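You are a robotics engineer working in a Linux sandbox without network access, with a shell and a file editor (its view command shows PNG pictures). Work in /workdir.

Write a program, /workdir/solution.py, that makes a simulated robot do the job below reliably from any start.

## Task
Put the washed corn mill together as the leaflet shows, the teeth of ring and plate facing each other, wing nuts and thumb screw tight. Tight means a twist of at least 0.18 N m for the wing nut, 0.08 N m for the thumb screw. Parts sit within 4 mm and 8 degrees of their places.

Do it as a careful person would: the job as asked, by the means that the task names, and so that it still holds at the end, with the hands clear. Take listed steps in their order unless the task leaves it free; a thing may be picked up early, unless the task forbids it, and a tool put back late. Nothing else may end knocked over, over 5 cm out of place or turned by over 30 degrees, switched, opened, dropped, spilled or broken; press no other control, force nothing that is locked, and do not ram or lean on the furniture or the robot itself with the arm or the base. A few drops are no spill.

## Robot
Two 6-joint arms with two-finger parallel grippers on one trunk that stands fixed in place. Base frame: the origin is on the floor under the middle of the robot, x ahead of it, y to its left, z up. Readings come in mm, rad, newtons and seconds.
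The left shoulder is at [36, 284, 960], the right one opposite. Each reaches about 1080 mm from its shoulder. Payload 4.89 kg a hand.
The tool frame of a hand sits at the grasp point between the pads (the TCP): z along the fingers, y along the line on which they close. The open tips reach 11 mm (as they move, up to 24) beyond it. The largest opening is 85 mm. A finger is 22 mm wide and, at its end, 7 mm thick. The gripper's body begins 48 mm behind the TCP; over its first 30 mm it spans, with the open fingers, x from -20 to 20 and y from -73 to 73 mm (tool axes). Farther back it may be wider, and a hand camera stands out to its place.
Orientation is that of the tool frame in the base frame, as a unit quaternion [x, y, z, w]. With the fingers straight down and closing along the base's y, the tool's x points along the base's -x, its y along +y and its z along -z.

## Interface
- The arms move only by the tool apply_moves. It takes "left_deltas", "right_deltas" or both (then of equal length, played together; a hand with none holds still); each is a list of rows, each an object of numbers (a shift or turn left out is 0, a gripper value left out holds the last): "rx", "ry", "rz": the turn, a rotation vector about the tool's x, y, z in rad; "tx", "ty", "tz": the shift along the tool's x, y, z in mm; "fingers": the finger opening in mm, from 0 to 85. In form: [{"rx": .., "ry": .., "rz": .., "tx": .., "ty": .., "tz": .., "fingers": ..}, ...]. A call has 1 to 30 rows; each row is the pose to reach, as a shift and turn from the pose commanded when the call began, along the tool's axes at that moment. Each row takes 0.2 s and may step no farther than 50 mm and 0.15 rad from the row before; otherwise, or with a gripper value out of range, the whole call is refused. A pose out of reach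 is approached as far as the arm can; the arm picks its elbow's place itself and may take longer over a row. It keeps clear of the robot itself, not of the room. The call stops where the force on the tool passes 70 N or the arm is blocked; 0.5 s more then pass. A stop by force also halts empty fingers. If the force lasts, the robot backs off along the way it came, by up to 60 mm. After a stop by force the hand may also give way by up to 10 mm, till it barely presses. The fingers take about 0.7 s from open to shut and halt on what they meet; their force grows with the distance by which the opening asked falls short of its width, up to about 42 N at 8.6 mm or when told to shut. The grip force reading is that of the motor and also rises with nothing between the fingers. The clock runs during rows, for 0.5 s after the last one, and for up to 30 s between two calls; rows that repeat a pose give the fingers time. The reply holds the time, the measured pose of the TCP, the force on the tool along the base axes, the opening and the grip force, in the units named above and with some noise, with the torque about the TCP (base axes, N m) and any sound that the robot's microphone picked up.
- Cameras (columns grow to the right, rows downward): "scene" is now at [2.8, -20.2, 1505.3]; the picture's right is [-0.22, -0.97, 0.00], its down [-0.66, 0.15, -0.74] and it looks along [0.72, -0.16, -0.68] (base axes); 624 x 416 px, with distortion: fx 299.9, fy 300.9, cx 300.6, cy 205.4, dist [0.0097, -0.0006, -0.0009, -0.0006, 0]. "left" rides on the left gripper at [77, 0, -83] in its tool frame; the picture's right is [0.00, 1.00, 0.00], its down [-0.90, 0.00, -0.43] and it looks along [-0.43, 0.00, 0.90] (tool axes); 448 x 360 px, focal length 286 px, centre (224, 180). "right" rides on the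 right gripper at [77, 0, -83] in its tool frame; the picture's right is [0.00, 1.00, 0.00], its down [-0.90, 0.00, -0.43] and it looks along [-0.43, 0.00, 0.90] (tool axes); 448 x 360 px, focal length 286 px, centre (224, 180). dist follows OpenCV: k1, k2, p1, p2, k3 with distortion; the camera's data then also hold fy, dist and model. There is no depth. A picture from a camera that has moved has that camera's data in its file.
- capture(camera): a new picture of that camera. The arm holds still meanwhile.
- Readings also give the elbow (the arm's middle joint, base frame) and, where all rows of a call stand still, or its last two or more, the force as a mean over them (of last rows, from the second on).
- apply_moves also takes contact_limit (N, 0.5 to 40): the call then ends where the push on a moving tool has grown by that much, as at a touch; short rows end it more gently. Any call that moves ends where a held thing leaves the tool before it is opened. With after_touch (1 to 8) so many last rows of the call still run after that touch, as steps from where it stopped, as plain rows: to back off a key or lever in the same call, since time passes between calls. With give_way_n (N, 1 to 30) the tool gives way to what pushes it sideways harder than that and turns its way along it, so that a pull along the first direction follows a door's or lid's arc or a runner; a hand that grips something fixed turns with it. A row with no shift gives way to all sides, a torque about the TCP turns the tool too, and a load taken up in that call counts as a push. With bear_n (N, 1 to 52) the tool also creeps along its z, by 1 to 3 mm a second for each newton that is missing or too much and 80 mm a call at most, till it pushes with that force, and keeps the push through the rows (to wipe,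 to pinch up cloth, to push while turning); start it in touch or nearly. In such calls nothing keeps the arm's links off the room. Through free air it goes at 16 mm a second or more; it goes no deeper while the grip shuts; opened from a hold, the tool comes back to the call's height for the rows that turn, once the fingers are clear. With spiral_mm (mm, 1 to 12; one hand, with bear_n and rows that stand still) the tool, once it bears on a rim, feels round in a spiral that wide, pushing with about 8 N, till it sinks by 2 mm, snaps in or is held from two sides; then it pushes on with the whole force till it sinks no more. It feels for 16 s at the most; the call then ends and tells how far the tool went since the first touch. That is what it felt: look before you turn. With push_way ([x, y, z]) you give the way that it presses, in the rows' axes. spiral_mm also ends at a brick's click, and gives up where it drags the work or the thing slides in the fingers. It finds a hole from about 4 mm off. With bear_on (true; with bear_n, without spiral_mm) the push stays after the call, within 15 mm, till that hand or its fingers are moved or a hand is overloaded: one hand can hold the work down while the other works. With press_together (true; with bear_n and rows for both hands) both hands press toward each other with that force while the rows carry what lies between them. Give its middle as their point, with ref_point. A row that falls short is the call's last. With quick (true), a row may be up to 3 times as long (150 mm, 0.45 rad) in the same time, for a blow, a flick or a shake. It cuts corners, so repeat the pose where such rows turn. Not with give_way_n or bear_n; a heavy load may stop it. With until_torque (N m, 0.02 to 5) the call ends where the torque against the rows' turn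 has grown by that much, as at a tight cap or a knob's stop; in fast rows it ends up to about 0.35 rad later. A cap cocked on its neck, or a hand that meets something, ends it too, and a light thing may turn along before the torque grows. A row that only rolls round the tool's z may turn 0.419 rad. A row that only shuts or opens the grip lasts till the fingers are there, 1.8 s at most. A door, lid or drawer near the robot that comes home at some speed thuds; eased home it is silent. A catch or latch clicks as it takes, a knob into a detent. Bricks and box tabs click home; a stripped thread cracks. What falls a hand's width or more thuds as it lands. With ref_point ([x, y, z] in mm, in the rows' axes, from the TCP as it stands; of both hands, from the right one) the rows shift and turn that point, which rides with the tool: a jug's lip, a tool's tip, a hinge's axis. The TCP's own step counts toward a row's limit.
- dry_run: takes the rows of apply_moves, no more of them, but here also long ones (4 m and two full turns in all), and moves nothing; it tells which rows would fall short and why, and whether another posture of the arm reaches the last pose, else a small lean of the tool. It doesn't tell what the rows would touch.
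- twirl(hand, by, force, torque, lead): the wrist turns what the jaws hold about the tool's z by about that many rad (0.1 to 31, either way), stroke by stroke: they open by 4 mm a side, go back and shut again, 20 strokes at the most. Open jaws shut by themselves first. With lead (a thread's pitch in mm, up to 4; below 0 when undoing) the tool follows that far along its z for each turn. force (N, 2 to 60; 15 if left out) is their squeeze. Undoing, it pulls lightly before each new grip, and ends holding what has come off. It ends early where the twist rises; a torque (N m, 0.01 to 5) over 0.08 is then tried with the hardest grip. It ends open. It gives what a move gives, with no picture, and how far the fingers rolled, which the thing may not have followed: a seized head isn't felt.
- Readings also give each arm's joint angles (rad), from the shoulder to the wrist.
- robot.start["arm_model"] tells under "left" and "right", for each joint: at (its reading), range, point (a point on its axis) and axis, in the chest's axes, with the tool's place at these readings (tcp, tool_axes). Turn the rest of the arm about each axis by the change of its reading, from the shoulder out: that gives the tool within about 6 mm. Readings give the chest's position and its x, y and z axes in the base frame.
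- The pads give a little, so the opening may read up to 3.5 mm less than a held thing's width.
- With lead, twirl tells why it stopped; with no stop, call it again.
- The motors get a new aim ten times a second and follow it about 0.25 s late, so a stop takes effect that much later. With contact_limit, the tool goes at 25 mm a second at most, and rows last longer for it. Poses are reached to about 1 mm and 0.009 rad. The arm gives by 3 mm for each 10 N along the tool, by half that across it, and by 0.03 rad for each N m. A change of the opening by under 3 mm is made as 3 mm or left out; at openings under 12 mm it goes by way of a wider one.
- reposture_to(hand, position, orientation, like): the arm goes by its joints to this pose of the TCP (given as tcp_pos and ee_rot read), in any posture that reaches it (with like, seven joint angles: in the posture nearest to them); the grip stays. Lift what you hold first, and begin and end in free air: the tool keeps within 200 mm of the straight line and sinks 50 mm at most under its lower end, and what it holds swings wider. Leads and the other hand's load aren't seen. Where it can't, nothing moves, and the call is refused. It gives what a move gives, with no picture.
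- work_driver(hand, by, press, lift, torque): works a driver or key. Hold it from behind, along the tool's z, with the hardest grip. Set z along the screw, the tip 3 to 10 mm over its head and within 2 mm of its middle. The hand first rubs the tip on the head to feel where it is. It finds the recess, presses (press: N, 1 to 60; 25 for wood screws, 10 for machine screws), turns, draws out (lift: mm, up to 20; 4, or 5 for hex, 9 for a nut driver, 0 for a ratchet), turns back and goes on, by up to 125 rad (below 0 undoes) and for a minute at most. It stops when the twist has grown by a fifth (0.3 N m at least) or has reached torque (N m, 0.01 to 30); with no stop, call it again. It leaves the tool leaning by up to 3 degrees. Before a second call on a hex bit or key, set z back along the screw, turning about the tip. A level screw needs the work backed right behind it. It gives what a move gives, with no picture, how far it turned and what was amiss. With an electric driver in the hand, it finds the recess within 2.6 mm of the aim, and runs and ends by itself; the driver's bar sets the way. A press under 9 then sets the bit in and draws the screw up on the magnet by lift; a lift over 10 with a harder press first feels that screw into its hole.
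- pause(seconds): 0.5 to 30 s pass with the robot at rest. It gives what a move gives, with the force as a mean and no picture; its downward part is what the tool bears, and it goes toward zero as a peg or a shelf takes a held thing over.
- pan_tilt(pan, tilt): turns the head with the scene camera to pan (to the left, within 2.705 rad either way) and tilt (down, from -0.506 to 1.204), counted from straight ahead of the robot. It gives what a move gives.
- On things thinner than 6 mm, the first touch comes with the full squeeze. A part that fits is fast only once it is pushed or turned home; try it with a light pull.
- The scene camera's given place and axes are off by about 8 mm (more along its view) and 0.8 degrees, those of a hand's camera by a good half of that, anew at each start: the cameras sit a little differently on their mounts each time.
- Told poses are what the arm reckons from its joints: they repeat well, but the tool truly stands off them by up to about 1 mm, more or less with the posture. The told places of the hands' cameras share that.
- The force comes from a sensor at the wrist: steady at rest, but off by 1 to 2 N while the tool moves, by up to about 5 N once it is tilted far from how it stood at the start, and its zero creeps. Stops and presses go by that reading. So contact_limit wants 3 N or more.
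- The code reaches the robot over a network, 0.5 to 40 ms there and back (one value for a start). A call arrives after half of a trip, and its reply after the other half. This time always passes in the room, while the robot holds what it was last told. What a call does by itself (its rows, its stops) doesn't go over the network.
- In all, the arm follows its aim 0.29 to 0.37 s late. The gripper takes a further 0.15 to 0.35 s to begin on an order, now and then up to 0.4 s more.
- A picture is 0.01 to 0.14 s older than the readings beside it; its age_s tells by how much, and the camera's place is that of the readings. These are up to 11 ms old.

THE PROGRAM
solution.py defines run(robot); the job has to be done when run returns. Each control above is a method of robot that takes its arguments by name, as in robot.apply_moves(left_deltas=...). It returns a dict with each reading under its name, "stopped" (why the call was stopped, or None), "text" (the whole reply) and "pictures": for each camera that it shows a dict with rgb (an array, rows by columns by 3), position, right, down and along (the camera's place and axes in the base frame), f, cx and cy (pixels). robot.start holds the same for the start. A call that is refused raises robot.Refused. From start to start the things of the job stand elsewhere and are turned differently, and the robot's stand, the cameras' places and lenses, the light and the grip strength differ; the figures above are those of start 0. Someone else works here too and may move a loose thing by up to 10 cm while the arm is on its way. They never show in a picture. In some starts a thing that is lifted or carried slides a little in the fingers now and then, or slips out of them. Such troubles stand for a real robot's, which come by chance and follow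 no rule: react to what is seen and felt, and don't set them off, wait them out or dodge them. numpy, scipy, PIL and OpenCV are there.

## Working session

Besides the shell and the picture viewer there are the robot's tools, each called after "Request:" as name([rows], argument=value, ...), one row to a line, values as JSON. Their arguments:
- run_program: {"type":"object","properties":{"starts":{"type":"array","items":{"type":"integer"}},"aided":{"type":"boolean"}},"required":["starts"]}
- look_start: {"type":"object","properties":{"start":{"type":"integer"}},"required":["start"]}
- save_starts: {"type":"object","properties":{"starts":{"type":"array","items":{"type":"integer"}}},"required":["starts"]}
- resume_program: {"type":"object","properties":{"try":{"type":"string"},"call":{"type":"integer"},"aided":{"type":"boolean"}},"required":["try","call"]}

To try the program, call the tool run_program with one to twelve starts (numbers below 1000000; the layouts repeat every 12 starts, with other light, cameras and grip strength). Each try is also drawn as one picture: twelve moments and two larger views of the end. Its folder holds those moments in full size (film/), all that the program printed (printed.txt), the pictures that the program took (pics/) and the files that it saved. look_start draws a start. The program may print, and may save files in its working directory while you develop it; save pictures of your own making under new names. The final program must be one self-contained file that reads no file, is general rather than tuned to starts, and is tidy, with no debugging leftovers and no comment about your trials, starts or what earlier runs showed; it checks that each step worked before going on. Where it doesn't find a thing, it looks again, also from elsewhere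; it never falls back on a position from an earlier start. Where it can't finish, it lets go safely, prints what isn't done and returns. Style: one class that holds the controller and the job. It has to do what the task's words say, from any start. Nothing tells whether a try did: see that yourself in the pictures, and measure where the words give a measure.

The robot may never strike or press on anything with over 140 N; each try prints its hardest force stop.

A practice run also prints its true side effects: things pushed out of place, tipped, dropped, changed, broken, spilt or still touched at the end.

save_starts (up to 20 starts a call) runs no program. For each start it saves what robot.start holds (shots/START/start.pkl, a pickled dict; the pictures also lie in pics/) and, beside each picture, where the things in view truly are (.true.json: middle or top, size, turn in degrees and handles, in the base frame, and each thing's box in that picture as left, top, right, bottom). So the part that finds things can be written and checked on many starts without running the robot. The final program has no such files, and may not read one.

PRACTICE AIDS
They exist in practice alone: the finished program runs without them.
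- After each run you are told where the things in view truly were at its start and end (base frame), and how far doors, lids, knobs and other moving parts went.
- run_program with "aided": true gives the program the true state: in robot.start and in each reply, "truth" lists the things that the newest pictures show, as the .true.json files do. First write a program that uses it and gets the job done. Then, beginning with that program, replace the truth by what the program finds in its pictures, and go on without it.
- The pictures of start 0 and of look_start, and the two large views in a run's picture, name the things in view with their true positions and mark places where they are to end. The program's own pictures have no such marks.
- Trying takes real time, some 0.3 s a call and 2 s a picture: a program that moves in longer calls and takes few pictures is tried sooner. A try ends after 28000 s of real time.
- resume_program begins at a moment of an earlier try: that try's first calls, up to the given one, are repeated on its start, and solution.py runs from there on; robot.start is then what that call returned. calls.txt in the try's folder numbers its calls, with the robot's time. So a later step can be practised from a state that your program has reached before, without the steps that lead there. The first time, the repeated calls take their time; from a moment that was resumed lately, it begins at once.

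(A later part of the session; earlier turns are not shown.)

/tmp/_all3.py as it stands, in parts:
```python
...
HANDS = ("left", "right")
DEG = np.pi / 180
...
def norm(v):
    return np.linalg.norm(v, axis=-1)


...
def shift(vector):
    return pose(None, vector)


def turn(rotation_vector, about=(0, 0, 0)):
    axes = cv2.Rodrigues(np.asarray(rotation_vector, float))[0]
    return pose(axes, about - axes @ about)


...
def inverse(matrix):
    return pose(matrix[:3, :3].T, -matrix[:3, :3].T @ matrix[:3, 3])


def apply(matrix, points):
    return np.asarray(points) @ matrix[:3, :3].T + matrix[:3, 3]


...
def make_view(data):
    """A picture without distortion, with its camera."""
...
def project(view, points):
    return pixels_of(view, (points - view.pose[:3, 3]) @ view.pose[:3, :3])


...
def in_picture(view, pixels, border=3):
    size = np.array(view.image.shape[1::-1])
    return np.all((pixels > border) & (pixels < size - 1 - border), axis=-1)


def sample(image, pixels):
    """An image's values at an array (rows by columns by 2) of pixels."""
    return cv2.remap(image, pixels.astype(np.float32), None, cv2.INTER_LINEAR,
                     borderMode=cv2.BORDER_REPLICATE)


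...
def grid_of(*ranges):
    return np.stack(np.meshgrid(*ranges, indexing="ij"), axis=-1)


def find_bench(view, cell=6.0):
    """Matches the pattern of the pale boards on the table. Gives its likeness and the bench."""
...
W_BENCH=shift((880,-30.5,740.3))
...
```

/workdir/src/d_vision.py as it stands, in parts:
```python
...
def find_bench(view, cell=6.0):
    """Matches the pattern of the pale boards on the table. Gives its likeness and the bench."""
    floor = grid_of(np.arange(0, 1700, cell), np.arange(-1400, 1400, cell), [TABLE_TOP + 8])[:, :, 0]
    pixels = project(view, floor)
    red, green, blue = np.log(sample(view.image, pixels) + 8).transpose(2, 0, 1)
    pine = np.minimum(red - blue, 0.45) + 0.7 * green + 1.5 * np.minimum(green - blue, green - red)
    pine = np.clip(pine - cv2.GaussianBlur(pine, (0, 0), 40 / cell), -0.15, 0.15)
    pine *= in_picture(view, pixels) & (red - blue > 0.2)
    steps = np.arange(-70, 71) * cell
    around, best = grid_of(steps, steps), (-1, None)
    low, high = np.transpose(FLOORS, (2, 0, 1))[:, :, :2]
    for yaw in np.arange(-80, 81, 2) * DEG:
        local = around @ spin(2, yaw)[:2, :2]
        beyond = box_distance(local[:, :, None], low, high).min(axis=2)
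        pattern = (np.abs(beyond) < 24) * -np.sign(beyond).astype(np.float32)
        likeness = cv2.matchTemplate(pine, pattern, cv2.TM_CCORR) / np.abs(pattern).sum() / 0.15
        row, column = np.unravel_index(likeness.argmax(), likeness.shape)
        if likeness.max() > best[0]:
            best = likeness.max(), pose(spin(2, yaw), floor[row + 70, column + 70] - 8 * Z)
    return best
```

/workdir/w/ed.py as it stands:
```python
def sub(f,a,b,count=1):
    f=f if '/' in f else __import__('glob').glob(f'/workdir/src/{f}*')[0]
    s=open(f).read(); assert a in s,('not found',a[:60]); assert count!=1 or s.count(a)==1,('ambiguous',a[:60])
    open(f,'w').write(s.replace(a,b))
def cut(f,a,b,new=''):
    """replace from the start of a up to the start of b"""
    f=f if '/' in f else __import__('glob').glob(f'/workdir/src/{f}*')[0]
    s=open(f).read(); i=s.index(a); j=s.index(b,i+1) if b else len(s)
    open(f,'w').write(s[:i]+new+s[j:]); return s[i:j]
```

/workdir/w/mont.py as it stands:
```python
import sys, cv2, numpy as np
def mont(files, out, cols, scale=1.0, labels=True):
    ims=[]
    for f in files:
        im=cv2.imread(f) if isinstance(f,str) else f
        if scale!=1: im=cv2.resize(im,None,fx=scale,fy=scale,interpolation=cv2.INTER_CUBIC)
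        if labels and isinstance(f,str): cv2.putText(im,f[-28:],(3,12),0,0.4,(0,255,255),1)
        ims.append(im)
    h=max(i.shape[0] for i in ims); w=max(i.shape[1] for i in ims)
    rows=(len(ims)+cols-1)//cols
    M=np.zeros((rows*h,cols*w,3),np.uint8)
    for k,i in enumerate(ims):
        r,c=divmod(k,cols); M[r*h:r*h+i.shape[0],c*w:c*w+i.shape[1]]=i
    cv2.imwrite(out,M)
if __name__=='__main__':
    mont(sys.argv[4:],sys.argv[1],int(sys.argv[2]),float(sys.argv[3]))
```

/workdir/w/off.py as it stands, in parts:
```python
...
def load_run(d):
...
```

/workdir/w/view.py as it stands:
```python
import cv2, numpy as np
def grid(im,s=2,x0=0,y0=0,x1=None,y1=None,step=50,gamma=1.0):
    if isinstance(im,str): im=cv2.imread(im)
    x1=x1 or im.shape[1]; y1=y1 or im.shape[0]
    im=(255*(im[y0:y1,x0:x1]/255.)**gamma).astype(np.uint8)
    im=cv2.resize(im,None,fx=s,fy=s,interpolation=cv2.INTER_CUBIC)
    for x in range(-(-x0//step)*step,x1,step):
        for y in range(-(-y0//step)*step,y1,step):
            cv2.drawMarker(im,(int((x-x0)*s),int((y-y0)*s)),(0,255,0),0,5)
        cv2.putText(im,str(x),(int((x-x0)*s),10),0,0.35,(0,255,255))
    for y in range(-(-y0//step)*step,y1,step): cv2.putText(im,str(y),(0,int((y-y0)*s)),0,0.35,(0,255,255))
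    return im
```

View /workdir/w/a.png

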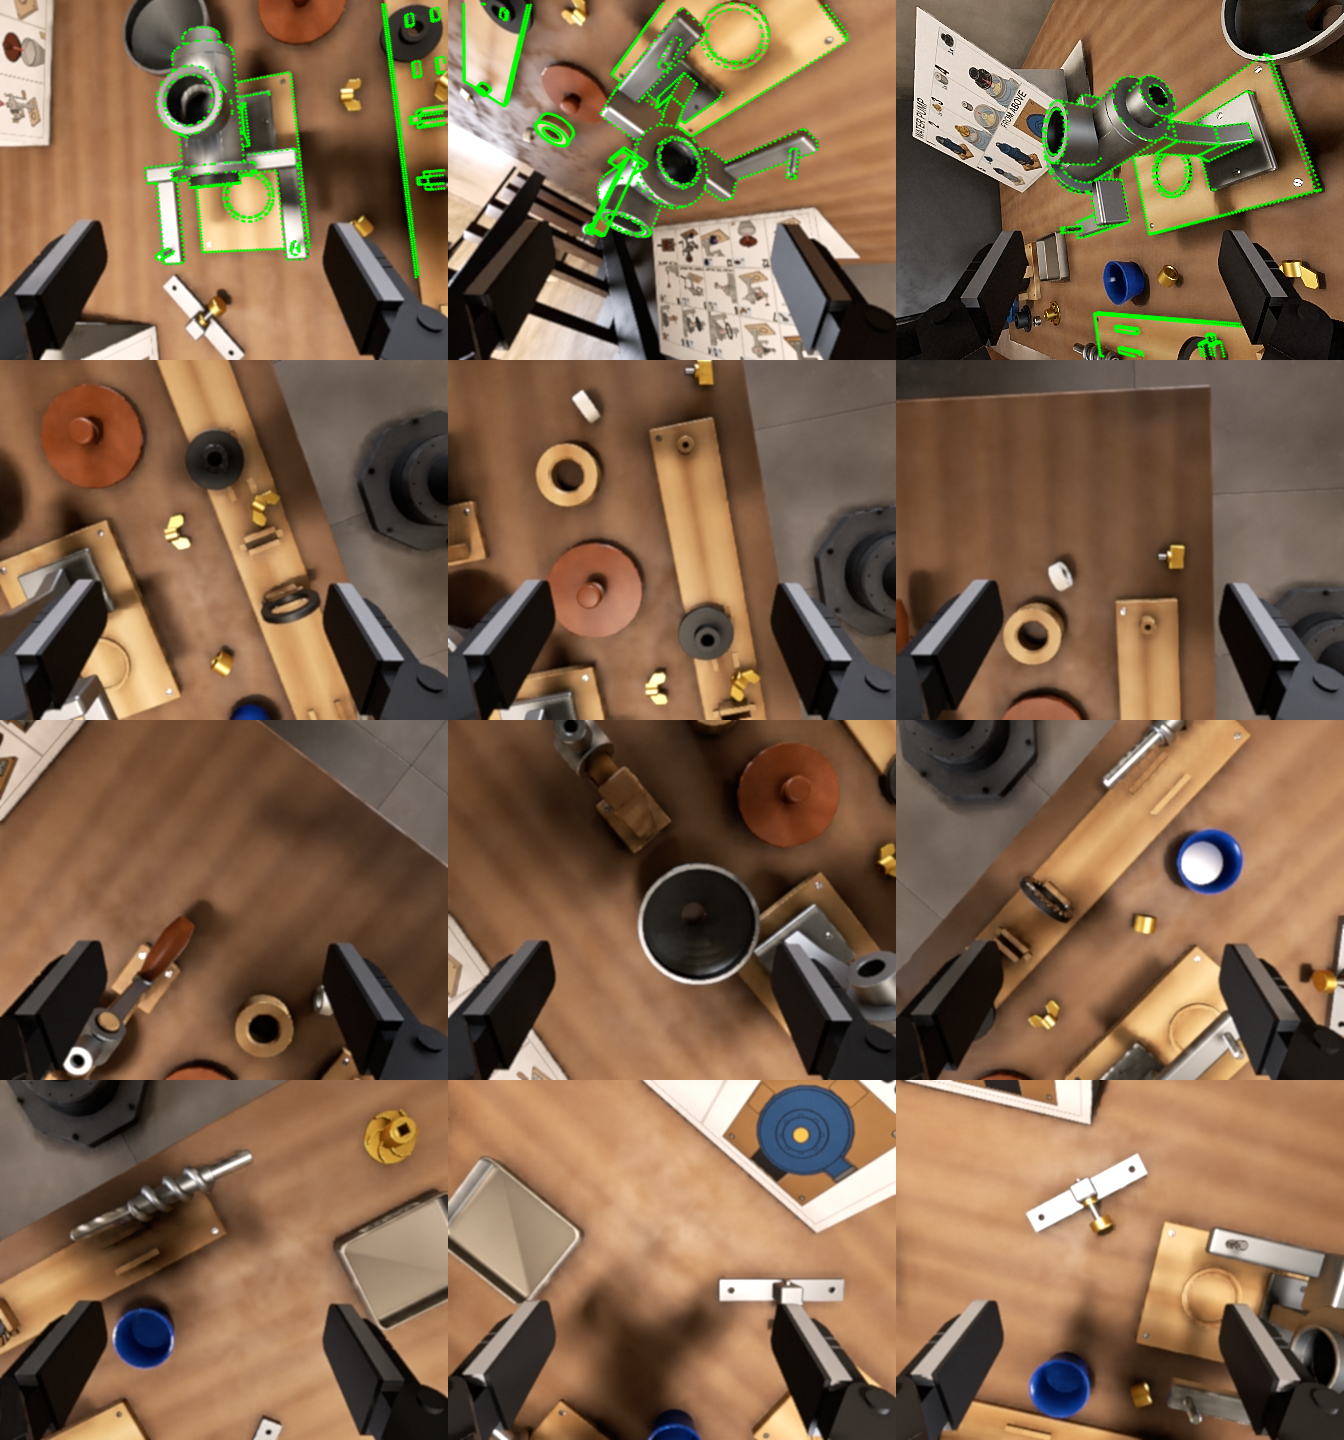

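Request:
run_program(starts=[24,25,27,29,30,31,32,33,34,35], aided=true)

```text
start 24: the program ran to its end; ended at 89 s after 44 calls; force stops 0; side effects: none; picture: runs/011_start24/film.png
truly, at the start (base frame, mm): feed auger middle [774.0, 169.0, 756.0], turned 88.0 degrees; grinding ring middle [673.0, -9.0, 777.0], turned -90.0 degrees; grinding plate middle [889.0, 70.0, 754.0], turned 106.0 degrees; brass collar middle [649.0, -161.0, 759.0], turned -79.0 degrees; yoke middle [863.0, 186.0, 758.0], turned 142.0 degrees; nylon spacer middle [1014.0, -107.0, 753.0], turned 3.0 degrees; crank middle [925.0, -359.0, 830.0], turned -90.0 degrees; hopper middle [777.0, -514.0, 778.0], turned -175.0 degrees; wooden hopper lid middle [864.0, -239.0, 757.0], turned 17.0 degrees; small enamel cup middle [769.0, -7.0, 757.0], turned -33.0 degrees; wing nut middle [716.0, -281.0, 747.0], turned -5.0 degrees; wing nut middle [872.0, -399.0, 747.0], turned 33.0 degrees; thumb screw middle [937.0, -430.0, 746.0], turned 126.0 degrees
truly, at the end (base frame, mm): feed auger middle [774.0, 169.0, 756.0], turned 88.0 degrees; grinding ring middle [673.0, -9.0, 777.0], turned -90.0 degrees; grinding plate middle [889.0, 70.0, 754.0], turned 106.0 degrees; brass collar middle [649.0, -161.0, 759.0], turned -79.0 degrees; yoke middle [863.0, 186.0, 758.0], turned 142.0 degrees; nylon spacer middle [1014.0, -107.0, 753.0], turned 3.0 degrees; crank middle [925.0, -359.0, 830.0], turned -90.0 degrees; hopper middle [777.0, -514.0, 778.0], turned -175.0 degrees; wooden hopper lid middle [864.0, -239.0, 757.0], turned 17.0 degrees; small enamel cup middle [769.0, -7.0, 757.0], turned -33.0 degrees; wing nut middle [716.0, -281.0, 747.0], turned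 -5.0 degrees; wing nut middle [872.0, -399.0, 747.0], turned 33.0 degrees; thumb screw middle [937.0, -430.0, 746.0], turned 126.0 degrees; leaflet middle [1211.0, -344.0, 873.0], turned -110.0 degrees
scene 0.41300932 [882.   -26.   740.     0.     0.    -0.03]
hand 0.260889 [882. -32. 740.   0.   0.   0.]
right [np.float64(0.54), np.float64(0.51), np.float64(0.51), np.float64(0.53), np.float64(0.5)] [880.82 -32.33 740.79  -0.    -0.    -0.  ] [-2.1   0.46 -0.01 -0.2   0.28  0.06]
left [np.float64(0.52), np.float64(0.48), np.float64(0.52), np.float64(0.46)] [880.74 -31.15 739.7   -0.    -0.    -0.  ] [ 1.4   0.99  5.46 -0.42  0.75  0.22]
true [880.  -30.5 740.3   0.    0.    0. ] cpu 3.471806221 53.2
left 4
right 5
cpu 4.43584376 89.1

start 25: the program ran to its end; ended at 53 s after 26 calls; force stops 0; side effects: none; picture: runs/011_start25/film.png
truly, at the start (base frame, mm): feed auger middle [676.0, 335.0, 764.0], turned -90.0 degrees; grinding ring middle [673.0, 191.0, 777.0], turned -90.0 degrees; grinding plate middle [653.0, -95.0, 757.0], turned -3.0 degrees; brass collar middle [744.0, 16.0, 751.0], turned -14.0 degrees; yoke middle [882.0, 390.0, 758.0], turned 117.0 degrees; nylon spacer middle [746.0, 368.0, 753.0], turned -175.0 degrees; crank middle [925.0, -159.0, 830.0], turned -90.0 degrees; hopper middle [833.0, -215.0, 778.0], turned -96.0 degrees; wooden hopper lid middle [935.0, 0.0, 757.0], turned 108.0 degrees; small enamel cup middle [774.0, 251.0, 757.0], turned -86.0 degrees; wing nut middle [745.0, 166.0, 747.0], turned -64.0 degrees; wing nut middle [632.0, -242.0, 747.0], turned 172.0 degrees; thumb screw middle [730.0, -123.0, 746.0], turned 42.0 degrees
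truly, at the end (base frame, mm): feed auger middle [676.0, 335.0, 764.0], turned -90.0 degrees; grinding ring middle [673.0, 191.0, 777.0], turned -90.0 degrees; yoke middle [882.0, 390.0, 758.0], turned 117.0 degrees; nylon spacer middle [746.0, 368.0, 753.0], turned -175.0 degrees; crank middle [925.0, -159.0, 830.0], turned -90.0 degrees; hopper middle [833.0, -215.0, 778.0], turned -96.0 degrees; wooden hopper lid middle [935.0, 0.0, 757.0], turned 108.0 degrees; small enamel cup middle [774.0, 251.0, 757.0], turned -86.0 degrees; wing nut middle [745.0, 166.0, 747.0], turned -64.0 degrees; scrap tray middle [820.0, 590.0, 751.0], turned -90.0 degrees; new brass impeller middle [700.0, 630.0, 752.0], turned -90.0 degrees
scene 0.35394138 [858. 160. 740.   0.   0.   0.]
hand 0.27324945 [876.   262.   740.     0.     0.     0.03]
left [np.float64(0.11), np.float64(0.11), np.float64(0.13), np.float64(0.1), np.float64(0.14)] [878.35 257.47 743.48   0.    -0.     0.01] [-5.61  6.02 -6.39  0.42  0.66 -0.19]
right [np.float64(0.09), np.float64(0.12), np.float64(0.12), np.float64(0.11)] [876.41 255.5  740.81  -0.    -0.     0.01] [-6.56 -6.31 -8.41  1.49 -0.14 -0.17]
true [880.  169.5 740.3   0.    0.    0. ] cpu 3.6652928150000004 52.5
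cpu 3.665499635 52.5

start 27: the program ran to its end; ended at 87 s after 44 calls; force stops 0; side effects: none; picture: runs/011_start27/film.png
truly, at the start (base frame, mm): feed auger middle [704.0, -54.0, 764.0], turned 175.0 degrees; grinding ring middle [673.0, -109.0, 777.0], turned -90.0 degrees; grinding plate middle [673.0, 69.0, 776.0], turned -173.0 degrees; brass collar middle [604.0, 39.0, 750.0], turned -58.0 degrees; yoke middle [780.0, 121.0, 758.0], turned 54.0 degrees; nylon spacer middle [628.0, -222.0, 753.0], turned 106.0 degrees; crank middle [925.0, -459.0, 830.0], turned -90.0 degrees; hopper middle [741.0, -451.0, 778.0], turned 108.0 degrees; wooden hopper lid middle [868.0, -311.0, 757.0], turned 180.0 degrees; small enamel cup middle [947.0, -20.0, 757.0], turned -98.0 degrees; wing nut middle [617.0, -167.0, 747.0], turned -133.0 degrees; wing nut middle [722.0, -217.0, 747.0], turned 128.0 degrees; thumb screw middle [839.0, -545.0, 746.0], turned -50.0 degrees
truly, at the end (base frame, mm): feed auger middle [704.0, -54.0, 764.0], turned 175.0 degrees; grinding ring middle [673.0, -109.0, 777.0], turned -90.0 degrees; grinding plate middle [673.0, 69.0, 776.0], turned -173.0 degrees; brass collar middle [604.0, 39.0, 750.0], turned -58.0 degrees; yoke middle [780.0, 121.0, 758.0], turned 54.0 degrees; nylon spacer middle [628.0, -222.0, 753.0], turned 106.0 degrees; crank middle [925.0, -459.0, 830.0], turned -90.0 degrees; hopper middle [741.0, -451.0, 778.0], turned 108.0 degrees; wooden hopper lid middle [868.0, -311.0, 757.0], turned 180.0 degrees; small enamel cup middle [947.0, -20.0, 757.0], turned -98.0 degrees; wing nut middle [617.0, -167.0, 747.0], turned -133.0 degrees; wing nut middle [722.0, -217.0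, 747.0], turned 128.0 degrees; scrap tray middle [820.0, 290.0, 751.0], turned -90.0 degrees
scene 0.48970166 [ 870. -110.  740.    0.    0.    0.]
hand 0.3624595 [ 876. -128.  740.    0.    0.    0.]
right [np.float64(0.58), np.float64(0.56), np.float64(0.52), np.float64(0.54), np.float64(0.53)] [ 879.64 -129.57  741.09   -0.     -0.     -0.  ] [ 0.56  1.93  5.11 -0.07 -0.17 -0.14]
left [np.float64(0.5), np.float64(0.52), np.float64(0.52), np.float64(0.5)] [ 879.84 -129.59  740.52   -0.      0.     -0.  ] [-3.2   1.63 -2.85  0.11 -0.17 -0.32]
true [ 880.  -130.5  740.3    0.     0.     0. ] cpu 3.568185108 53.1
left 3
right 6
cpu 4.568377389999999 87.0

start 29: the program ran to its end; ended at 92 s after 45 calls; force stops 0; side effects: none; picture: runs/011_start29/film.png
truly, at the start (base frame, mm): feed auger middle [676.0, 135.0, 764.0], turned -90.0 degrees; grinding ring middle [673.0, -9.0, 777.0], turned -90.0 degrees; grinding plate middle [995.0, -241.0, 749.0], turned 51.0 degrees; brass collar middle [626.0, 25.0, 751.0], turned -15.0 degrees; yoke middle [893.0, 220.0, 758.0], turned 59.0 degrees; nylon spacer middle [981.0, -335.0, 753.0], turned 22.0 degrees; crank middle [925.0, -359.0, 830.0], turned -90.0 degrees; hopper middle [767.0, -426.0, 778.0], turned -166.0 degrees; wooden hopper lid middle [766.0, -220.0, 757.0], turned 71.0 degrees; small enamel cup middle [795.0, 105.0, 757.0], turned 13.0 degrees; wing nut middle [619.0, -139.0, 747.0], turned -90.0 degrees; wing nut middle [628.0, -300.0, 747.0], turned 44.0 degrees; thumb screw middle [679.0, -94.0, 757.0], turned 29.0 degrees
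truly, at the end (base frame, mm): feed auger middle [676.0, 135.0, 764.0], turned -90.0 degrees; grinding ring middle [673.0, -9.0, 777.0], turned -90.0 degrees; grinding plate middle [995.0, -241.0, 749.0], turned 51.0 degrees; brass collar middle [626.0, 25.0, 751.0], turned -15.0 degrees; yoke middle [893.0, 220.0, 758.0], turned 59.0 degrees; nylon spacer middle [981.0, -335.0, 753.0], turned 22.0 degrees; crank middle [925.0, -359.0, 830.0], turned -90.0 degrees; hopper middle [767.0, -426.0, 778.0], turned -166.0 degrees; wooden hopper lid middle [766.0, -220.0, 757.0], turned 71.0 degrees; small enamel cup middle [795.0, 105.0, 757.0], turned 13.0 degrees; wing nut middle [619.0, -139.0, 747.0], turned -90.0 degrees; wing nut middle [628.0, -300.0, 747.0], turned 44.0 degrees; thumb screw middle [679.0, -94.0, 757.0], turned 29.0 degrees; leaflet middle [1262.0, -232.0, 873.0], turned -83.0 degrees
scene 0.37910444 [876. -26. 740.   0.   0.   0.]
hand 0.40359673 [882. -26. 740.   0.   0.   0.]
right [np.float64(0.61), np.float64(0.57), np.float64(0.58), np.float64(0.59), np.float64(0.6)] [880.4  -30.49 740.49  -0.     0.    -0.  ] [ 0.94 -0.73  1.26 -0.39 -0.36 -0.  ]
left [np.float64(0.51), np.float64(0.55), np.float64(0.63), np.float64(0.56)] [880.1  -30.51 740.14   0.     0.    -0.  ] [-5.1   3.4  -2.48  0.16 -0.08  0.32]
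true [880.  -30.5 740.3   0.    0.    0. ] cpu 3.53561604 56.1
left 4
right 5
cpu 4.589547659999999 92.3

start 30: the program ran to its end; ended at 91 s after 45 calls; force stops 0; side effects: none; picture: runs/011_start30/film.png
truly, at the start (base frame, mm): feed auger middle [828.0, 288.0, 756.0], turned 178.0 degrees; grinding ring middle [673.0, -9.0, 777.0], turned -90.0 degrees; grinding plate middle [881.0, 90.0, 749.0], turned -90.0 degrees; brass collar middle [751.0, 90.0, 751.0], turned 23.0 degrees; yoke middle [846.0, 174.0, 758.0], turned 84.0 degrees; nylon spacer middle [863.0, -343.0, 753.0], turned -106.0 degrees; crank middle [925.0, -359.0, 830.0], turned -90.0 degrees; hopper middle [753.0, -394.0, 778.0], turned -2.0 degrees; wooden hopper lid middle [925.0, -211.0, 757.0], turned 25.0 degrees; small enamel cup middle [780.0, 13.0, 757.0], turned -81.0 degrees; wing nut middle [981.0, -355.0, 747.0], turned 63.0 degrees; thumb screw middle [772.0, -253.0, 746.0], turned -61.0 degrees
truly, at the end (base frame, mm): feed auger middle [828.0, 288.0, 756.0], turned 178.0 degrees; grinding ring middle [673.0, -9.0, 777.0], turned -90.0 degrees; grinding plate middle [881.0, 90.0, 749.0], turned -90.0 degrees; brass collar middle [751.0, 90.0, 751.0], turned 23.0 degrees; yoke middle [846.0, 174.0, 758.0], turned 84.0 degrees; nylon spacer middle [863.0, -343.0, 753.0], turned -106.0 degrees; crank middle [925.0, -359.0, 830.0], turned -90.0 degrees; hopper middle [753.0, -394.0, 778.0], turned -2.0 degrees; wooden hopper lid middle [925.0, -211.0, 757.0], turned 25.0 degrees; small enamel cup middle [780.0, 13.0, 757.0], turned -81.0 degrees; wing nut middle [981.0, -355.0, 747.0], turned 63.0 degrees; wing nut middle [846.0, -427.0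, 747.0], turned 43.0 degrees; thumb screw middle [772.0, -253.0, 746.0], turned -61.0 degrees; leaflet middle [1212.0, -247.0, 873.0], turned -88.0 degrees
scene 0.4394039 [882. -26. 740.   0.   0.   0.]
hand 0.42574692 [882. -32. 740.   0.   0.   0.]
right [np.float64(0.61), np.float64(0.59), np.float64(0.58), np.float64(0.6), np.float64(0.58)] [879.63 -30.2  740.37  -0.     0.     0.  ] [-1.9   2.35 -1.42 -0.07 -0.14  0.07]
left [np.float64(0.53), np.float64(0.51), np.float64(0.57), np.float64(0.48)] [879.87 -29.98 740.19  -0.     0.     0.  ] [ 1.32 -5.71 -0.73 -0.17 -0.07  0.33]
true [880.  -30.5 740.3   0.    0.    0. ] cpu 3.6521220659999996 55.0
left 4
right 5
cpu 4.558556292 90.9

start 31: the program ran to its end; ended at 111 s after 54 calls; force stops 0; side effects: none; picture: runs/011_start31/film.png
truly, at the start (base frame, mm): feed auger middle [676.0, 135.0, 764.0], turned -90.0 degrees; grinding ring middle [673.0, -9.0, 777.0], turned -90.0 degrees; grinding plate middle [673.0, -123.0, 760.0], turned -100.0 degrees; brass collar middle [782.0, -153.0, 751.0], turned -129.0 degrees; yoke middle [933.0, 167.0, 758.0], turned -149.0 degrees; nylon spacer middle [671.0, -309.0, 761.0], turned -79.0 degrees; crank middle [925.0, -359.0, 830.0], turned -90.0 degrees; hopper middle [785.0, -491.0, 778.0], turned 164.0 degrees; wooden hopper lid middle [925.0, -213.0, 757.0], turned 147.0 degrees; small enamel cup middle [771.0, 128.0, 757.0], turned 158.0 degrees; wing nut middle [794.0, 29.0, 747.0], turned 90.0 degrees; wing nut middle [670.0, -415.0, 747.0], turned 152.0 degrees; thumb screw middle [677.0, -261.0, 754.0], turned -161.0 degrees
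truly, at the end (base frame, mm): feed auger middle [676.0, 135.0, 764.0], turned -90.0 degrees; grinding ring middle [673.0, -9.0, 777.0], turned -90.0 degrees; grinding plate middle [673.0, -123.0, 760.0], turned -100.0 degrees; brass collar middle [782.0, -153.0, 751.0], turned -129.0 degrees; yoke middle [933.0, 167.0, 758.0], turned -149.0 degrees; nylon spacer middle [671.0, -309.0, 761.0], turned -79.0 degrees; crank middle [925.0, -359.0, 830.0], turned -90.0 degrees; hopper middle [785.0, -491.0, 778.0], turned 164.0 degrees; wooden hopper lid middle [925.0, -213.0, 757.0], turned 147.0 degrees; small enamel cup middle [771.0, 128.0, 757.0], turned 158.0 degrees; wing nut middle [794.0, 29.0, 747.0], turned 90.0 degrees; wing nut middle [670.0, -415.0, 747.0], turned 152.0 degrees; thumb screw middle [677.0, -261.0, 754.0], turned -161.0 degrees; leaflet middle [1177.0, -257.0, 873.0], turned -82.0 degrees
scene 0.3244374 [804. 148. 740.   0.   0.   0.]
hand 0.23255979 [840. 250. 740.   0.   0.   0.]
scene 0.33369187 [804. 226. 740.   0.   0.   0.]
hand 0.21068972 [840. 238. 740.   0.   0.   0.]
scene 0.30254284 [852. -26. 740.   0.   0.   0.]
hand 0.2984645 [888. -32. 740.   0.   0.   0.]
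right [np.float64(0.53), np.float64(0.55), np.float64(0.54), np.float64(0.56), np.float64(0.53)] [880.02 -30.46 740.48  -0.    -0.    -0.  ] [-0.82 -3.17 -2.16 -0.26 -0.54  0.46]
left [np.float64(0.52), np.float64(0.57), np.float64(0.62), np.float64(0.54)] [880.16 -30.66 740.43  -0.    -0.    -0.  ] [ 3.7  -5.84  4.95 -0.26  0.05  0.42]
true [880.  -30.5 740.3   0.    0.    0. ] cpu 5.716171404 73.8
left 4
right 5
cpu 6.651502036 111.0

start 32: the program ran to its end; ended at 94 s after 45 calls; force stops 0; side effects: none; picture: runs/011_start32/film.png
truly, at the start (base frame, mm): feed auger middle [676.0, 135.0, 764.0], turned -90.0 degrees; grinding ring middle [673.0, -9.0, 777.0], turned -90.0 degrees; grinding plate middle [766.0, -55.0, 749.0], turned -7.0 degrees; brass collar middle [724.0, 23.0, 751.0], turned 89.0 degrees; yoke middle [1028.0, 43.0, 758.0], turned 71.0 degrees; nylon spacer middle [680.0, -313.0, 761.0], turned -66.0 degrees; crank middle [925.0, -359.0, 830.0], turned -90.0 degrees; hopper middle [716.0, -456.0, 778.0], turned -3.0 degrees; wooden hopper lid middle [845.0, -211.0, 757.0], turned 92.0 degrees; small enamel cup middle [760.0, 142.0, 757.0], turned 3.0 degrees; wing nut middle [750.0, -374.0, 747.0], turned 8.0 degrees; wing nut middle [674.0, -231.0, 755.0], turned -86.0 degrees; thumb screw middle [735.0, -243.0, 746.0], turned -166.0 degrees
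truly, at the end (base frame, mm): feed auger middle [676.0, 135.0, 764.0], turned -90.0 degrees; grinding ring middle [673.0, -9.0, 777.0], turned -90.0 degrees; grinding plate middle [766.0, -55.0, 749.0], turned -7.0 degrees; brass collar middle [724.0, 23.0, 751.0], turned 89.0 degrees; yoke middle [1028.0, 43.0, 758.0], turned 71.0 degrees; nylon spacer middle [680.0, -313.0, 761.0], turned -66.0 degrees; crank middle [925.0, -359.0, 830.0], turned -90.0 degrees; hopper middle [716.0, -456.0, 778.0], turned -3.0 degrees; wooden hopper lid middle [845.0, -211.0, 757.0], turned 92.0 degrees; small enamel cup middle [760.0, 142.0, 757.0], turned 3.0 degrees; wing nut middle [750.0, -374.0, 747.0], turned 8.0 degrees; wing nut middle [674.0, -231.0, 755.0], turned -86.0 degrees; thumb screw middle [735.0, -243.0, 746.0], turned -166.0 degrees; leaflet middle [1106.0, -329.0, 873.0], turned -76.0 degrees
scene 0.4144487 [876. -32. 740.   0.   0.   0.]
hand 0.43909672 [882. -32. 740.   0.   0.   0.]
right [np.float64(0.61), np.float64(0.57), np.float64(0.57), np.float64(0.58), np.float64(0.57)] [880.1  -30.39 740.16  -0.     0.    -0.  ] [-1.78 -5.08 -0.25 -0.34 -0.02  0.28]
left [np.float64(0.53), np.float64(0.57), np.float64(0.54), np.float64(0.53)] [880.17 -30.24 740.01  -0.     0.    -0.  ] [ 1.79 -1.88  4.48  0.12 -0.09 -0.02]
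true [880.  -30.5 740.3   0.    0.    0. ] cpu 3.5910687909999996 57.0
left 4
right 5
cpu 4.552308592 94.0

start 33: the program ran to its end; ended at 90 s after 45 calls; force stops 0; side effects: none; picture: runs/011_start33/film.png
truly, at the start (base frame, mm): feed auger middle [676.0, 35.0, 764.0], turned -90.0 degrees; grinding ring middle [673.0, -109.0, 777.0], turned -90.0 degrees; grinding plate middle [800.0, -22.0, 768.0], turned 54.0 degrees; brass collar middle [621.0, -200.0, 751.0], turned -15.0 degrees; yoke middle [814.0, 131.0, 758.0], turned -100.0 degrees; nylon spacer middle [880.0, -313.0, 753.0], turned 74.0 degrees; crank middle [925.0, -459.0, 830.0], turned -90.0 degrees; hopper middle [649.0, -548.0, 778.0], turned 140.0 degrees; wooden hopper lid middle [756.0, -333.0, 758.0], turned -143.0 degrees; small enamel cup middle [808.0, 44.0, 757.0], turned -1.0 degrees; wing nut middle [888.0, -381.0, 747.0], turned -152.0 degrees; wing nut middle [803.0, -200.0, 749.0], turned 47.0 degrees; thumb screw middle [814.0, -546.0, 746.0], turned -56.0 degrees
truly, at the end (base frame, mm): feed auger middle [676.0, 35.0, 764.0], turned -90.0 degrees; grinding ring middle [673.0, -109.0, 777.0], turned -90.0 degrees; grinding plate middle [800.0, -22.0, 768.0], turned 54.0 degrees; brass collar middle [621.0, -200.0, 751.0], turned -15.0 degrees; yoke middle [814.0, 131.0, 758.0], turned -100.0 degrees; crank middle [925.0, -459.0, 830.0], turned -90.0 degrees; wooden hopper lid middle [756.0, -333.0, 758.0], turned -143.0 degrees; small enamel cup middle [808.0, 44.0, 757.0], turned -1.0 degrees; wing nut middle [888.0, -381.0, 747.0], turned -152.0 degrees; wing nut middle [803.0, -200.0, 749.0], turned 47.0 degrees; scrap tray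 middle [820.0, 290.0, 751.0], turned -90.0 degrees
scene 0.37041467 [ 864. -140.  740.    0.    0.    0.]
hand 0.4144014 [ 882. -140.  740.    0.    0.    0.]
right [np.float64(0.6), np.float64(0.57), np.float64(0.57), np.float64(0.59), np.float64(0.57)] [ 880.79 -129.66  741.28   -0.     -0.     -0.  ] [-0.74 -2.1   5.88  0.23 -0.23 -0.48]
left [np.float64(0.43), np.float64(0.45), np.float64(0.47), np.float64(0.39)] [ 880.36 -129.87  741.36   -0.     -0.     -0.  ] [ -3.56  -1.8  -11.99   0.05   0.07   0.64]
true [ 880.  -130.5  740.3    0.     0.     0. ] cpu 3.6586598020000003 57.1
left 3
right 6
cpu 4.568095228000001 90.4

start 34: the program ran to its end; ended at 89 s after 44 calls; force stops 0; side effects: none; picture: runs/011_start34/film.png
truly, at the start (base frame, mm): feed auger middle [652.0, 105.0, 764.0], turned 68.0 degrees; grinding ring middle [673.0, -109.0, 777.0], turned -90.0 degrees; grinding plate middle [979.0, -293.0, 749.0], turned 148.0 degrees; brass collar middle [689.0, -371.0, 759.0], turned -100.0 degrees; yoke middle [777.0, 79.0, 758.0], turned -154.0 degrees; nylon spacer middle [737.0, -423.0, 753.0], turned 3.0 degrees; crank middle [925.0, -459.0, 830.0], turned -90.0 degrees; hopper middle [833.0, -517.0, 778.0], turned -67.0 degrees; wooden hopper lid middle [839.0, -303.0, 757.0], turned 172.0 degrees; small enamel cup middle [885.0, 117.0, 757.0], turned 13.0 degrees; wing nut middle [647.0, -310.0, 755.0], turned 132.0 degrees; wing nut middle [707.0, -158.0, 755.0], turned 111.0 degrees; thumb screw middle [645.0, -546.0, 746.0], turned 94.0 degrees; new brass impeller middle [700.0, 330.0, 752.0], turned -90.0 degrees
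truly, at the end (base frame, mm): feed auger middle [652.0, 105.0, 764.0], turned 68.0 degrees; grinding ring middle [673.0, -109.0, 777.0], turned -90.0 degrees; grinding plate middle [979.0, -293.0, 749.0], turned 148.0 degrees; brass collar middle [689.0, -371.0, 759.0], turned -100.0 degrees; yoke middle [777.0, 79.0, 758.0], turned -154.0 degrees; crank middle [925.0, -459.0, 830.0], turned -90.0 degrees; wooden hopper lid middle [839.0, -303.0, 757.0], turned 172.0 degrees; small enamel cup middle [885.0, 117.0, 757.0], turned 13.0 degrees; wing nut middle [647.0, -310.0, 755.0], turned 132.0 degrees; wing nut middle [707.0, -158.0, 755.0], turned 111.0 degrees; scrap tray middle [820.0, 290.0, 751.0], turned -90.0 degrees
scene 0.4987778 [ 864. -128.  740.    0.    0.    0.]
hand 0.3750565 [ 876. -122.  740.    0.    0.    0.]
right [np.float64(0.6), np.float64(0.6), np.float64(0.54), np.float64(0.61), np.float64(0.57)] [ 879.69 -130.23  740.84   -0.      0.      0.  ] [ 1.5   6.25 12.83 -0.47 -0.12  0.44]
left [np.float64(0.6), np.float64(0.56), np.float64(0.57), np.float64(0.51)] [ 880.08 -129.89  740.67   -0.      0.      0.  ] [-5.24 -0.64  6.12  0.39  0.09  0.23]
true [ 880.  -130.5  740.3    0.     0.     0. ] cpu 3.6428440120000003 52.8
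left 3
right 6
cpu 4.60628962 88.8

start 35: the program ran to its end; ended at 87 s after 44 calls; force stops 0; side effects: none; picture: runs/011_start35/film.png
truly, at the start (base frame, mm): feed auger middle [739.0, -54.0, 757.0], turned -178.0 degrees; grinding ring middle [673.0, -109.0, 777.0], turned -90.0 degrees; grinding plate middle [1019.0, -293.0, 749.0], turned -37.0 degrees; brass collar middle [781.0, -132.0, 751.0], turned 76.0 degrees; yoke middle [889.0, 20.0, 758.0], turned 81.0 degrees; nylon spacer middle [744.0, -167.0, 753.0], turned 79.0 degrees; crank middle [925.0, -459.0, 830.0], turned -90.0 degrees; hopper middle [672.0, -531.0, 778.0], turned 169.0 degrees; wooden hopper lid middle [897.0, -303.0, 757.0], turned -86.0 degrees; small enamel cup middle [736.0, 129.0, 757.0], turned 19.0 degrees; wing nut middle [731.0, -222.0, 747.0], turned 29.0 degrees; wing nut middle [799.0, -271.0, 747.0], turned 70.0 degrees; thumb screw middle [754.0, -389.0, 746.0], turned 55.0 degrees
truly, at the end (base frame, mm): feed auger middle [739.0, -54.0, 757.0], turned -178.0 degrees; grinding ring middle [673.0, -109.0, 777.0], turned -90.0 degrees; grinding plate middle [1019.0, -293.0, 749.0], turned -37.0 degrees; brass collar middle [781.0, -132.0, 751.0], turned 76.0 degrees; yoke middle [889.0, 20.0, 758.0], turned 81.0 degrees; nylon spacer middle [744.0, -167.0, 753.0], turned 79.0 degrees; hopper middle [672.0, -531.0, 778.0], turned 169.0 degrees; wooden hopper lid middle [897.0, -303.0, 757.0], turned -86.0 degrees; small enamel cup middle [736.0, 129.0, 757.0], turned 19.0 degrees; wing nut middle [731.0, -222.0, 747.0], turned 29.0 degrees; leaflet middle [1119.0, 260.0, 873.0], turned -90.0 degrees; scrap tray middle [820.0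, 290.0, 751.0], turned -90.0 degrees
scene 0.54156363 [ 858. -122.  740.    0.    0.    0.]
hand 0.47068426 [ 882. -128.  740.    0.    0.    0.]
right [np.float64(0.65), np.float64(0.61), np.float64(0.61), np.float64(0.67), np.float64(0.6)] [ 879.85 -129.83  739.95   -0.      0.      0.  ] [-2.53 -0.34 -0.11 -0.46  0.12 -0.15]
left [np.float64(0.53), np.float64(0.51), np.float64(0.53), np.float64(0.49)] [ 879.41 -130.53  741.02   -0.      0.     -0.  ] [ 3.07 -1.11  2.95 -0.27  0.22 -0.27]
true [ 880.  -130.5  740.3    0.     0.     0. ] cpu 3.601173308 54.2
left 2
right 7
cpu 4.503670985 86.5
```

```bash
cd /workdir
cat > w/v1.py <<'EOF'
exec(open('/workdir/w/off.py').read())
ims=[]
for r in('011_start25','011_start31','011_start24'):
    V=load_run(r); ims+=[V[0].bgr,V[1].bgr]
mont(ims,'w/a.png',2)
EOF
python w/v1.py
```

```text
(no output)
```

View /workdir/w/a.png

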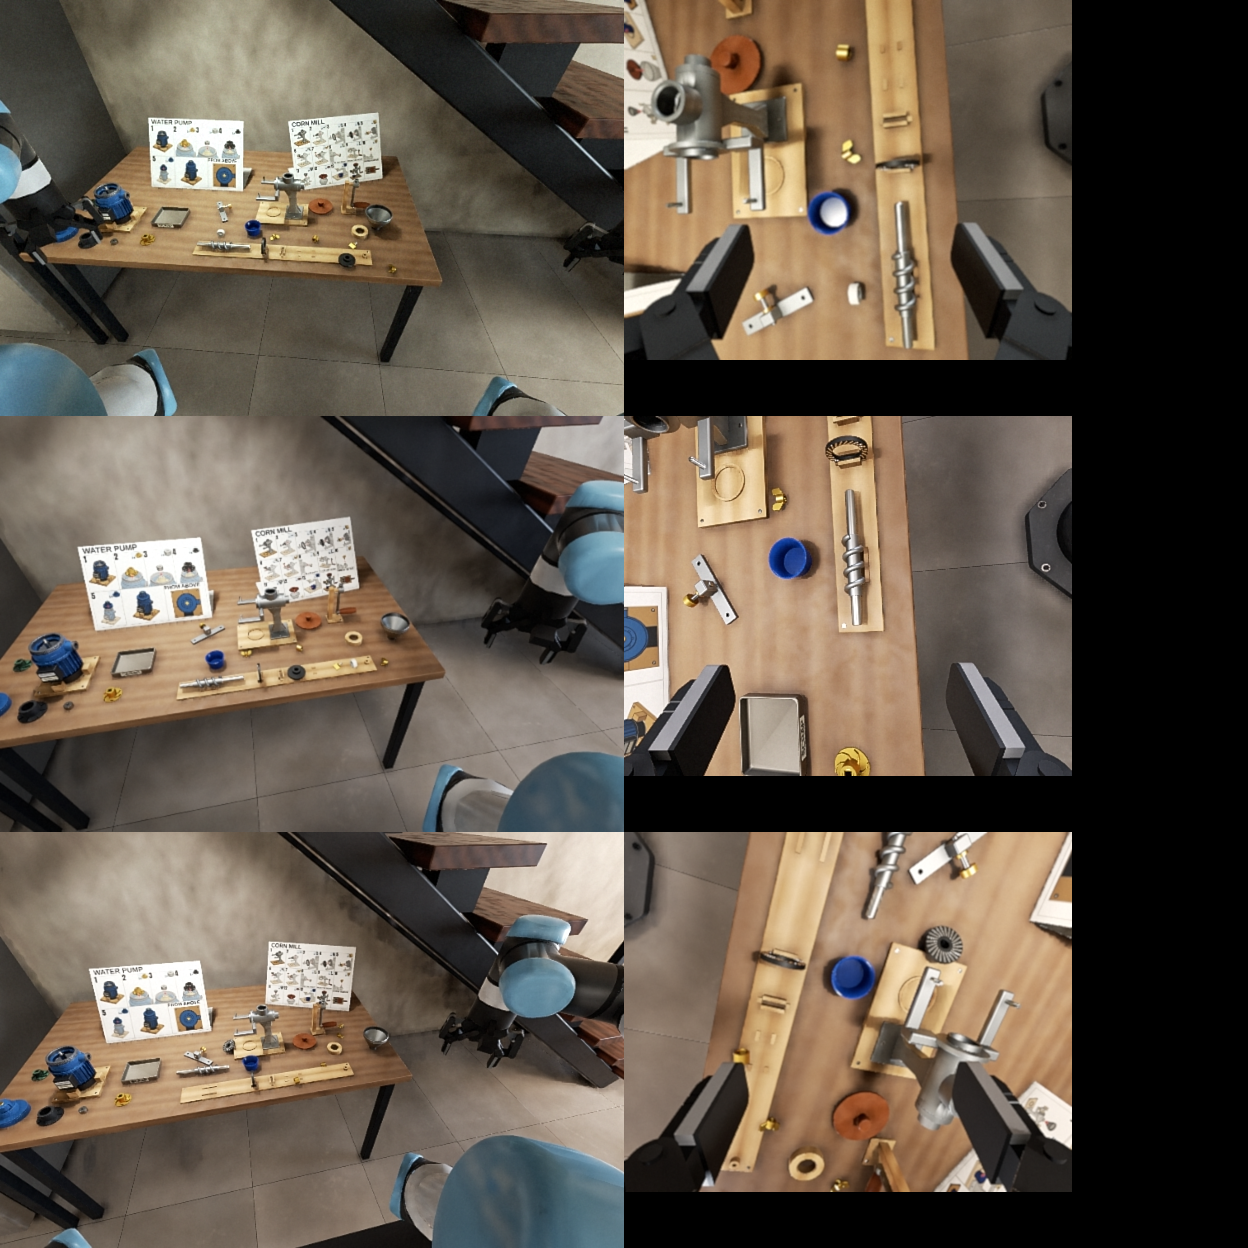

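```bash
cd /workdir && cat >> w/off.py <<'EOF'
def bench_of(s):
    k=s%12
    return (shift((35,-35,0))@turn(Z*45*DEG) if k==4 else shift((0,{1:200,2:-200,3:-100,9:-100,10:-100,11:-100}.get(k,0),0)))@W_BENCH
def all_truth(V):
    out={}
    for v in V:
        for t in v.e['truth'] or []: out[(t['name'],tuple(np.round(np.array(t['centre'])/8)))]=t
    res=[]
    for t in out.values():
        if not any(r['name']==t['name'] and norm(np.array(r['centre'])-t['centre'])<5 for r in res): res.append(t)
    return res
SURVEYS=sorted(os.path.basename(d) for d in glob.glob('/workdir/runs/01[01]_*'))
EOF
cat > w/v1.py <<'EOF'
exec(open('/workdir/w/off.py').read())
for r in SURVEYS:
    V=load_run(r); s=int(r.split('start')[1]); B=bench_of(s)
    T=all_truth(V)
    for f in glob.glob(f'shots/{s%12}/pics/*.true.json'):
        j=json.load(open(f)); T+=j if isinstance(j,list) else j.get('things',[])
    print(s%12,sorted({(t['name'][:7],*apply(inverse(B),t['centre'])[:2].round().tolist(),t['yaw']-(45 if s%12==4 else 0),*(t['size'] if s%12==0 else())) for t in T if t['name'] in('leaflet','scrap tray','new brass impeller')}))
EOF
python w/v1.py
python - <<'EOF'
exec(open('/workdir/w/ed.py').read())
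cut('d','    pine = np.minimum(red - blue','    steps = np.arange(-70','''    pine = np.minimum(green - blue, 0.6) + green - red + 0.15 * green
    pine = np.clip(pine - cv2.GaussianBlur(pine, (0, 0), 40 / cell), -0.1, 0.1) / 0.1
    pine *= in_picture(view, pixels)
''')
sub('d',' / np.abs(pattern).sum() / 0.15',' / np.abs(pattern).sum()')
EOF
cat > w/b1.py <<'EOF'
exec(open('/workdir/w/off.py').read())
def t(v,s):
    sc,B=find_bench(v); return '%d:%.2f/%d'%(s,sc,norm(B[:2,3]-bench_of(s)[:2,3]))
print(*[t(make_view(pickle.load(open(f'shots/{s}/start.pkl','rb'))['pictures']['scene']),s) for s in range(24)])
for r in SURVEYS:
    V=load_run(r); s=int(r.split('start')[1]); i=max(i for i,v in enumerate(V) if v.hand is None)
    print(*[t(v,s) for v in V[:i+2]],end=' | ')
EOF
python w/b1.py
```

```text
2 [('leaflet', 239.0, 390.0, -90.0), ('leaflet', 260.0, -294.0, -100.0), ('new bra', -180.0, 460.0, -90.0), ('scrap t', -60.0, 420.0, -90.0)]
4 [('leaflet', 239.0, 390.0, -90.0), ('leaflet', 362.0, -303.0, -97.0), ('new bra', -180.0, 460.0, -90.0), ('scrap t', -60.0, 420.0, -90.0)]
0 [('leaflet', 239.0, 390.0, -90.0, 420.0, 193.0, 265.0), ('leaflet', 331.0, -314.0, -110.0, 420.0, 193.0, 265.0), ('new bra', -180.0, 460.0, -90.0, 52.0, 52.0, 24.0), ('scrap t', -60.0, 420.0, -90.0, 120.0, 100.0, 22.0)]
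1 [('leaflet', 239.0, 390.0, -90.0), ('leaflet', 321.0, -230.0, -72.0), ('new bra', -180.0, 460.0, -90.0), ('scrap t', -60.0, 420.0, -90.0)]
3 [('leaflet', 239.0, 390.0, -90.0), ('leaflet', 262.0, -332.0, -82.0), ('new bra', -180.0, 460.0, -90.0), ('scrap t', -60.0, 420.0, -90.0)]
5 [('leaflet', 239.0, 390.0, -90.0), ('leaflet', 382.0, -202.0, -83.0), ('new bra', -180.0, 460.0, -90.0), ('scrap t', -60.0, 420.0, -90.0)]
6 [('leaflet', 239.0, 390.0, -90.0), ('leaflet', 332.0, -216.0, -88.0), ('new bra', -180.0, 460.0, -90.0), ('scrap t', -60.0, 420.0, -90.0)]
7 [('leaflet', 239.0, 390.0, -90.0), ('leaflet', 297.0, -226.0, -82.0), ('new bra', -180.0, 460.0, -90.0), ('scrap t', -60.0, 420.0, -90.0)]
8 [('leaflet', 226.0, -298.0, -76.0), ('leaflet', 239.0, 390.0, -90.0), ('new bra', -180.0, 460.0, -90.0), ('scrap t', -60.0, 420.0, -90.0)]
9 [('leaflet', 239.0, 390.0, -90.0), ('leaflet', 283.0, -320.0, -109.0), ('new bra', -180.0, 460.0, -90.0), ('scrap t', -60.0, 420.0, -90.0)]
10 [('leaflet', 239.0, 390.0, -90.0), ('leaflet', 297.0, -290.0, -76.0), ('new bra', -180.0, 460.0, -90.0), ('scrap t', -60.0, 420.0, -90.0)]
11 [('leaflet', 239.0, 390.0, -90.0), ('leaflet', 366.0, -222.0, -80.0), ('new bra', -180.0, 460.0, -90.0), ('scrap t', -60.0, 420.0, -90.0)]
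0:0.47/10 1:0.29/10 2:0.40/16 3:0.38/21 4:0.36/9 5:0.35/11 6:0.43/13 7:0.34/8 8:0.40/10 9:0.36/28 10:0.45/3 11:0.44/18 12:0.49/10 13:0.35/9 14:0.39/20 15:0.44/16 16:0.41/18 17:0.33/17 18:0.43/14 19:0.33/17 20:0.39/19 21:0.33/10 22:0.44/10 23:0.40/23
26:0.41/16 26:0.44/4 | 28:0.42/21 28:0.42/2 | 24:0.43/6 24:0.40/2 | 25:0.35/23 25:0.37/5 | 27:0.38/17 27:0.42/4 | 29:0.35/10 29:0.42/2 | 30:0.37/4 30:0.47/2 | 31:0.35/34 31:0.17/82 31:0.35/31 31:0.13/426 31:0.31/28 31:0.37/2 | 32:0.37/10 32:0.45/2 | 33:0.32/22 33:0.41/4 | 34:0.44/22 34:0.45/4 | 35:0.44/23 35:0.48/4 | 
```

```bash
cd /workdir && cat > w/c1.py <<'EOF'
exec(open('/workdir/w/off.py').read())
ims=[]
pts=grid_of(np.arange(-160,160,8.),np.arange(-520,380,8.),[0.])[:,:,0]
for r in SURVEYS:
    V=load_run(r)
    for h in HANDS:
        vs=[v for v in V if v.hand==h and v.tag=='scan']; o=[]
        for v in vs:
            px=project(v,apply(v.bench,pts)); l=np.log(sample(v.image,px)[in_picture(v,px)]+6); o.append([np.median(l[:,0]-l[:,1]),np.median(l[:,1]-l[:,2]),np.exp(np.median(l[:,1]))])
        if o: print(r[-2:],h[0],np.mean(o,0),np.std(o,0),end=' ; ')
    print()
for r,i in(('011_start34',3),('011_start31',4),('011_start27',0),('010_start28',0)):
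    v=[v for v in load_run(r) if v.tag=='scan'][i]; l=np.log(v.image+6); a=l[...,0]-l[...,1]; b=l[...,1]-l[...,2]
    ims+=[v.bgr,cv2.applyColorMap(np.clip(a*255/.9,0,255).astype(np.uint8),cv2.COLORMAP_TURBO),cv2.applyColorMap(np.clip(b*255/1.3,0,255).astype(np.uint8),cv2.COLORMAP_TURBO)]
mont(ims,'w/a.png',3)
EOF
python w/c1.py
```

```text
26 l [  0.22   0.29 130.42] [0.   0.01 3.3 ] ; 26 r [ 0.22  0.32 95.92] [ 0.01  0.01 23.14] ; 
28 l [  0.31   0.32 106.45] [ 0.03  0.02 27.64] ; 
24 l [  0.2    0.24 150.12] [0.   0.01 7.54] ; 24 r [  0.27   0.28 103.73] [0.02 0.01 5.  ] ; 

27 l [  0.22   0.38 126.78] [0.   0.01 3.38] ; 27 r [ 0.25  0.36 94.23] [ 0.01  0.01 13.74] ; 
29 l [  0.2    0.27 141.18] [0.   0.01 4.99] ; 29 r [  0.27   0.33 101.28] [0.01 0.01 7.75] ; 
30 l [  0.08   0.25 159.46] [0.   0.01 5.51] ; 30 r [  0.28   0.32 102.26] [0.02 0.01 7.58] ; 
31 l [  0.18   0.21 154.95] [0.   0.   5.95] ; 31 r [  0.26   0.28 120.46] [0.01 0.01 6.93] ; 
32 l [  0.23   0.26 136.37] [0.   0.   7.14] ; 32 r [ 0.27  0.32 96.35] [0.01 0.   9.95] ; 
33 l [  0.17   0.25 150.56] [0.   0.01 5.54] ; 33 r [  0.3    0.33 121.34] [ 0.04  0.02 12.53] ; 
34 l [  0.2    0.25 109.24] [0.   0.02 5.22] ; 34 r [ 0.27  0.29 75.13] [ 0.01  0.01 14.29] ; 
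35 l [  0.21   0.32 135.56] [0.   0.01 2.61] ; 35 r [ 0.26  0.36 96.19] [ 0.02  0.01 15.7 ] ; 
```

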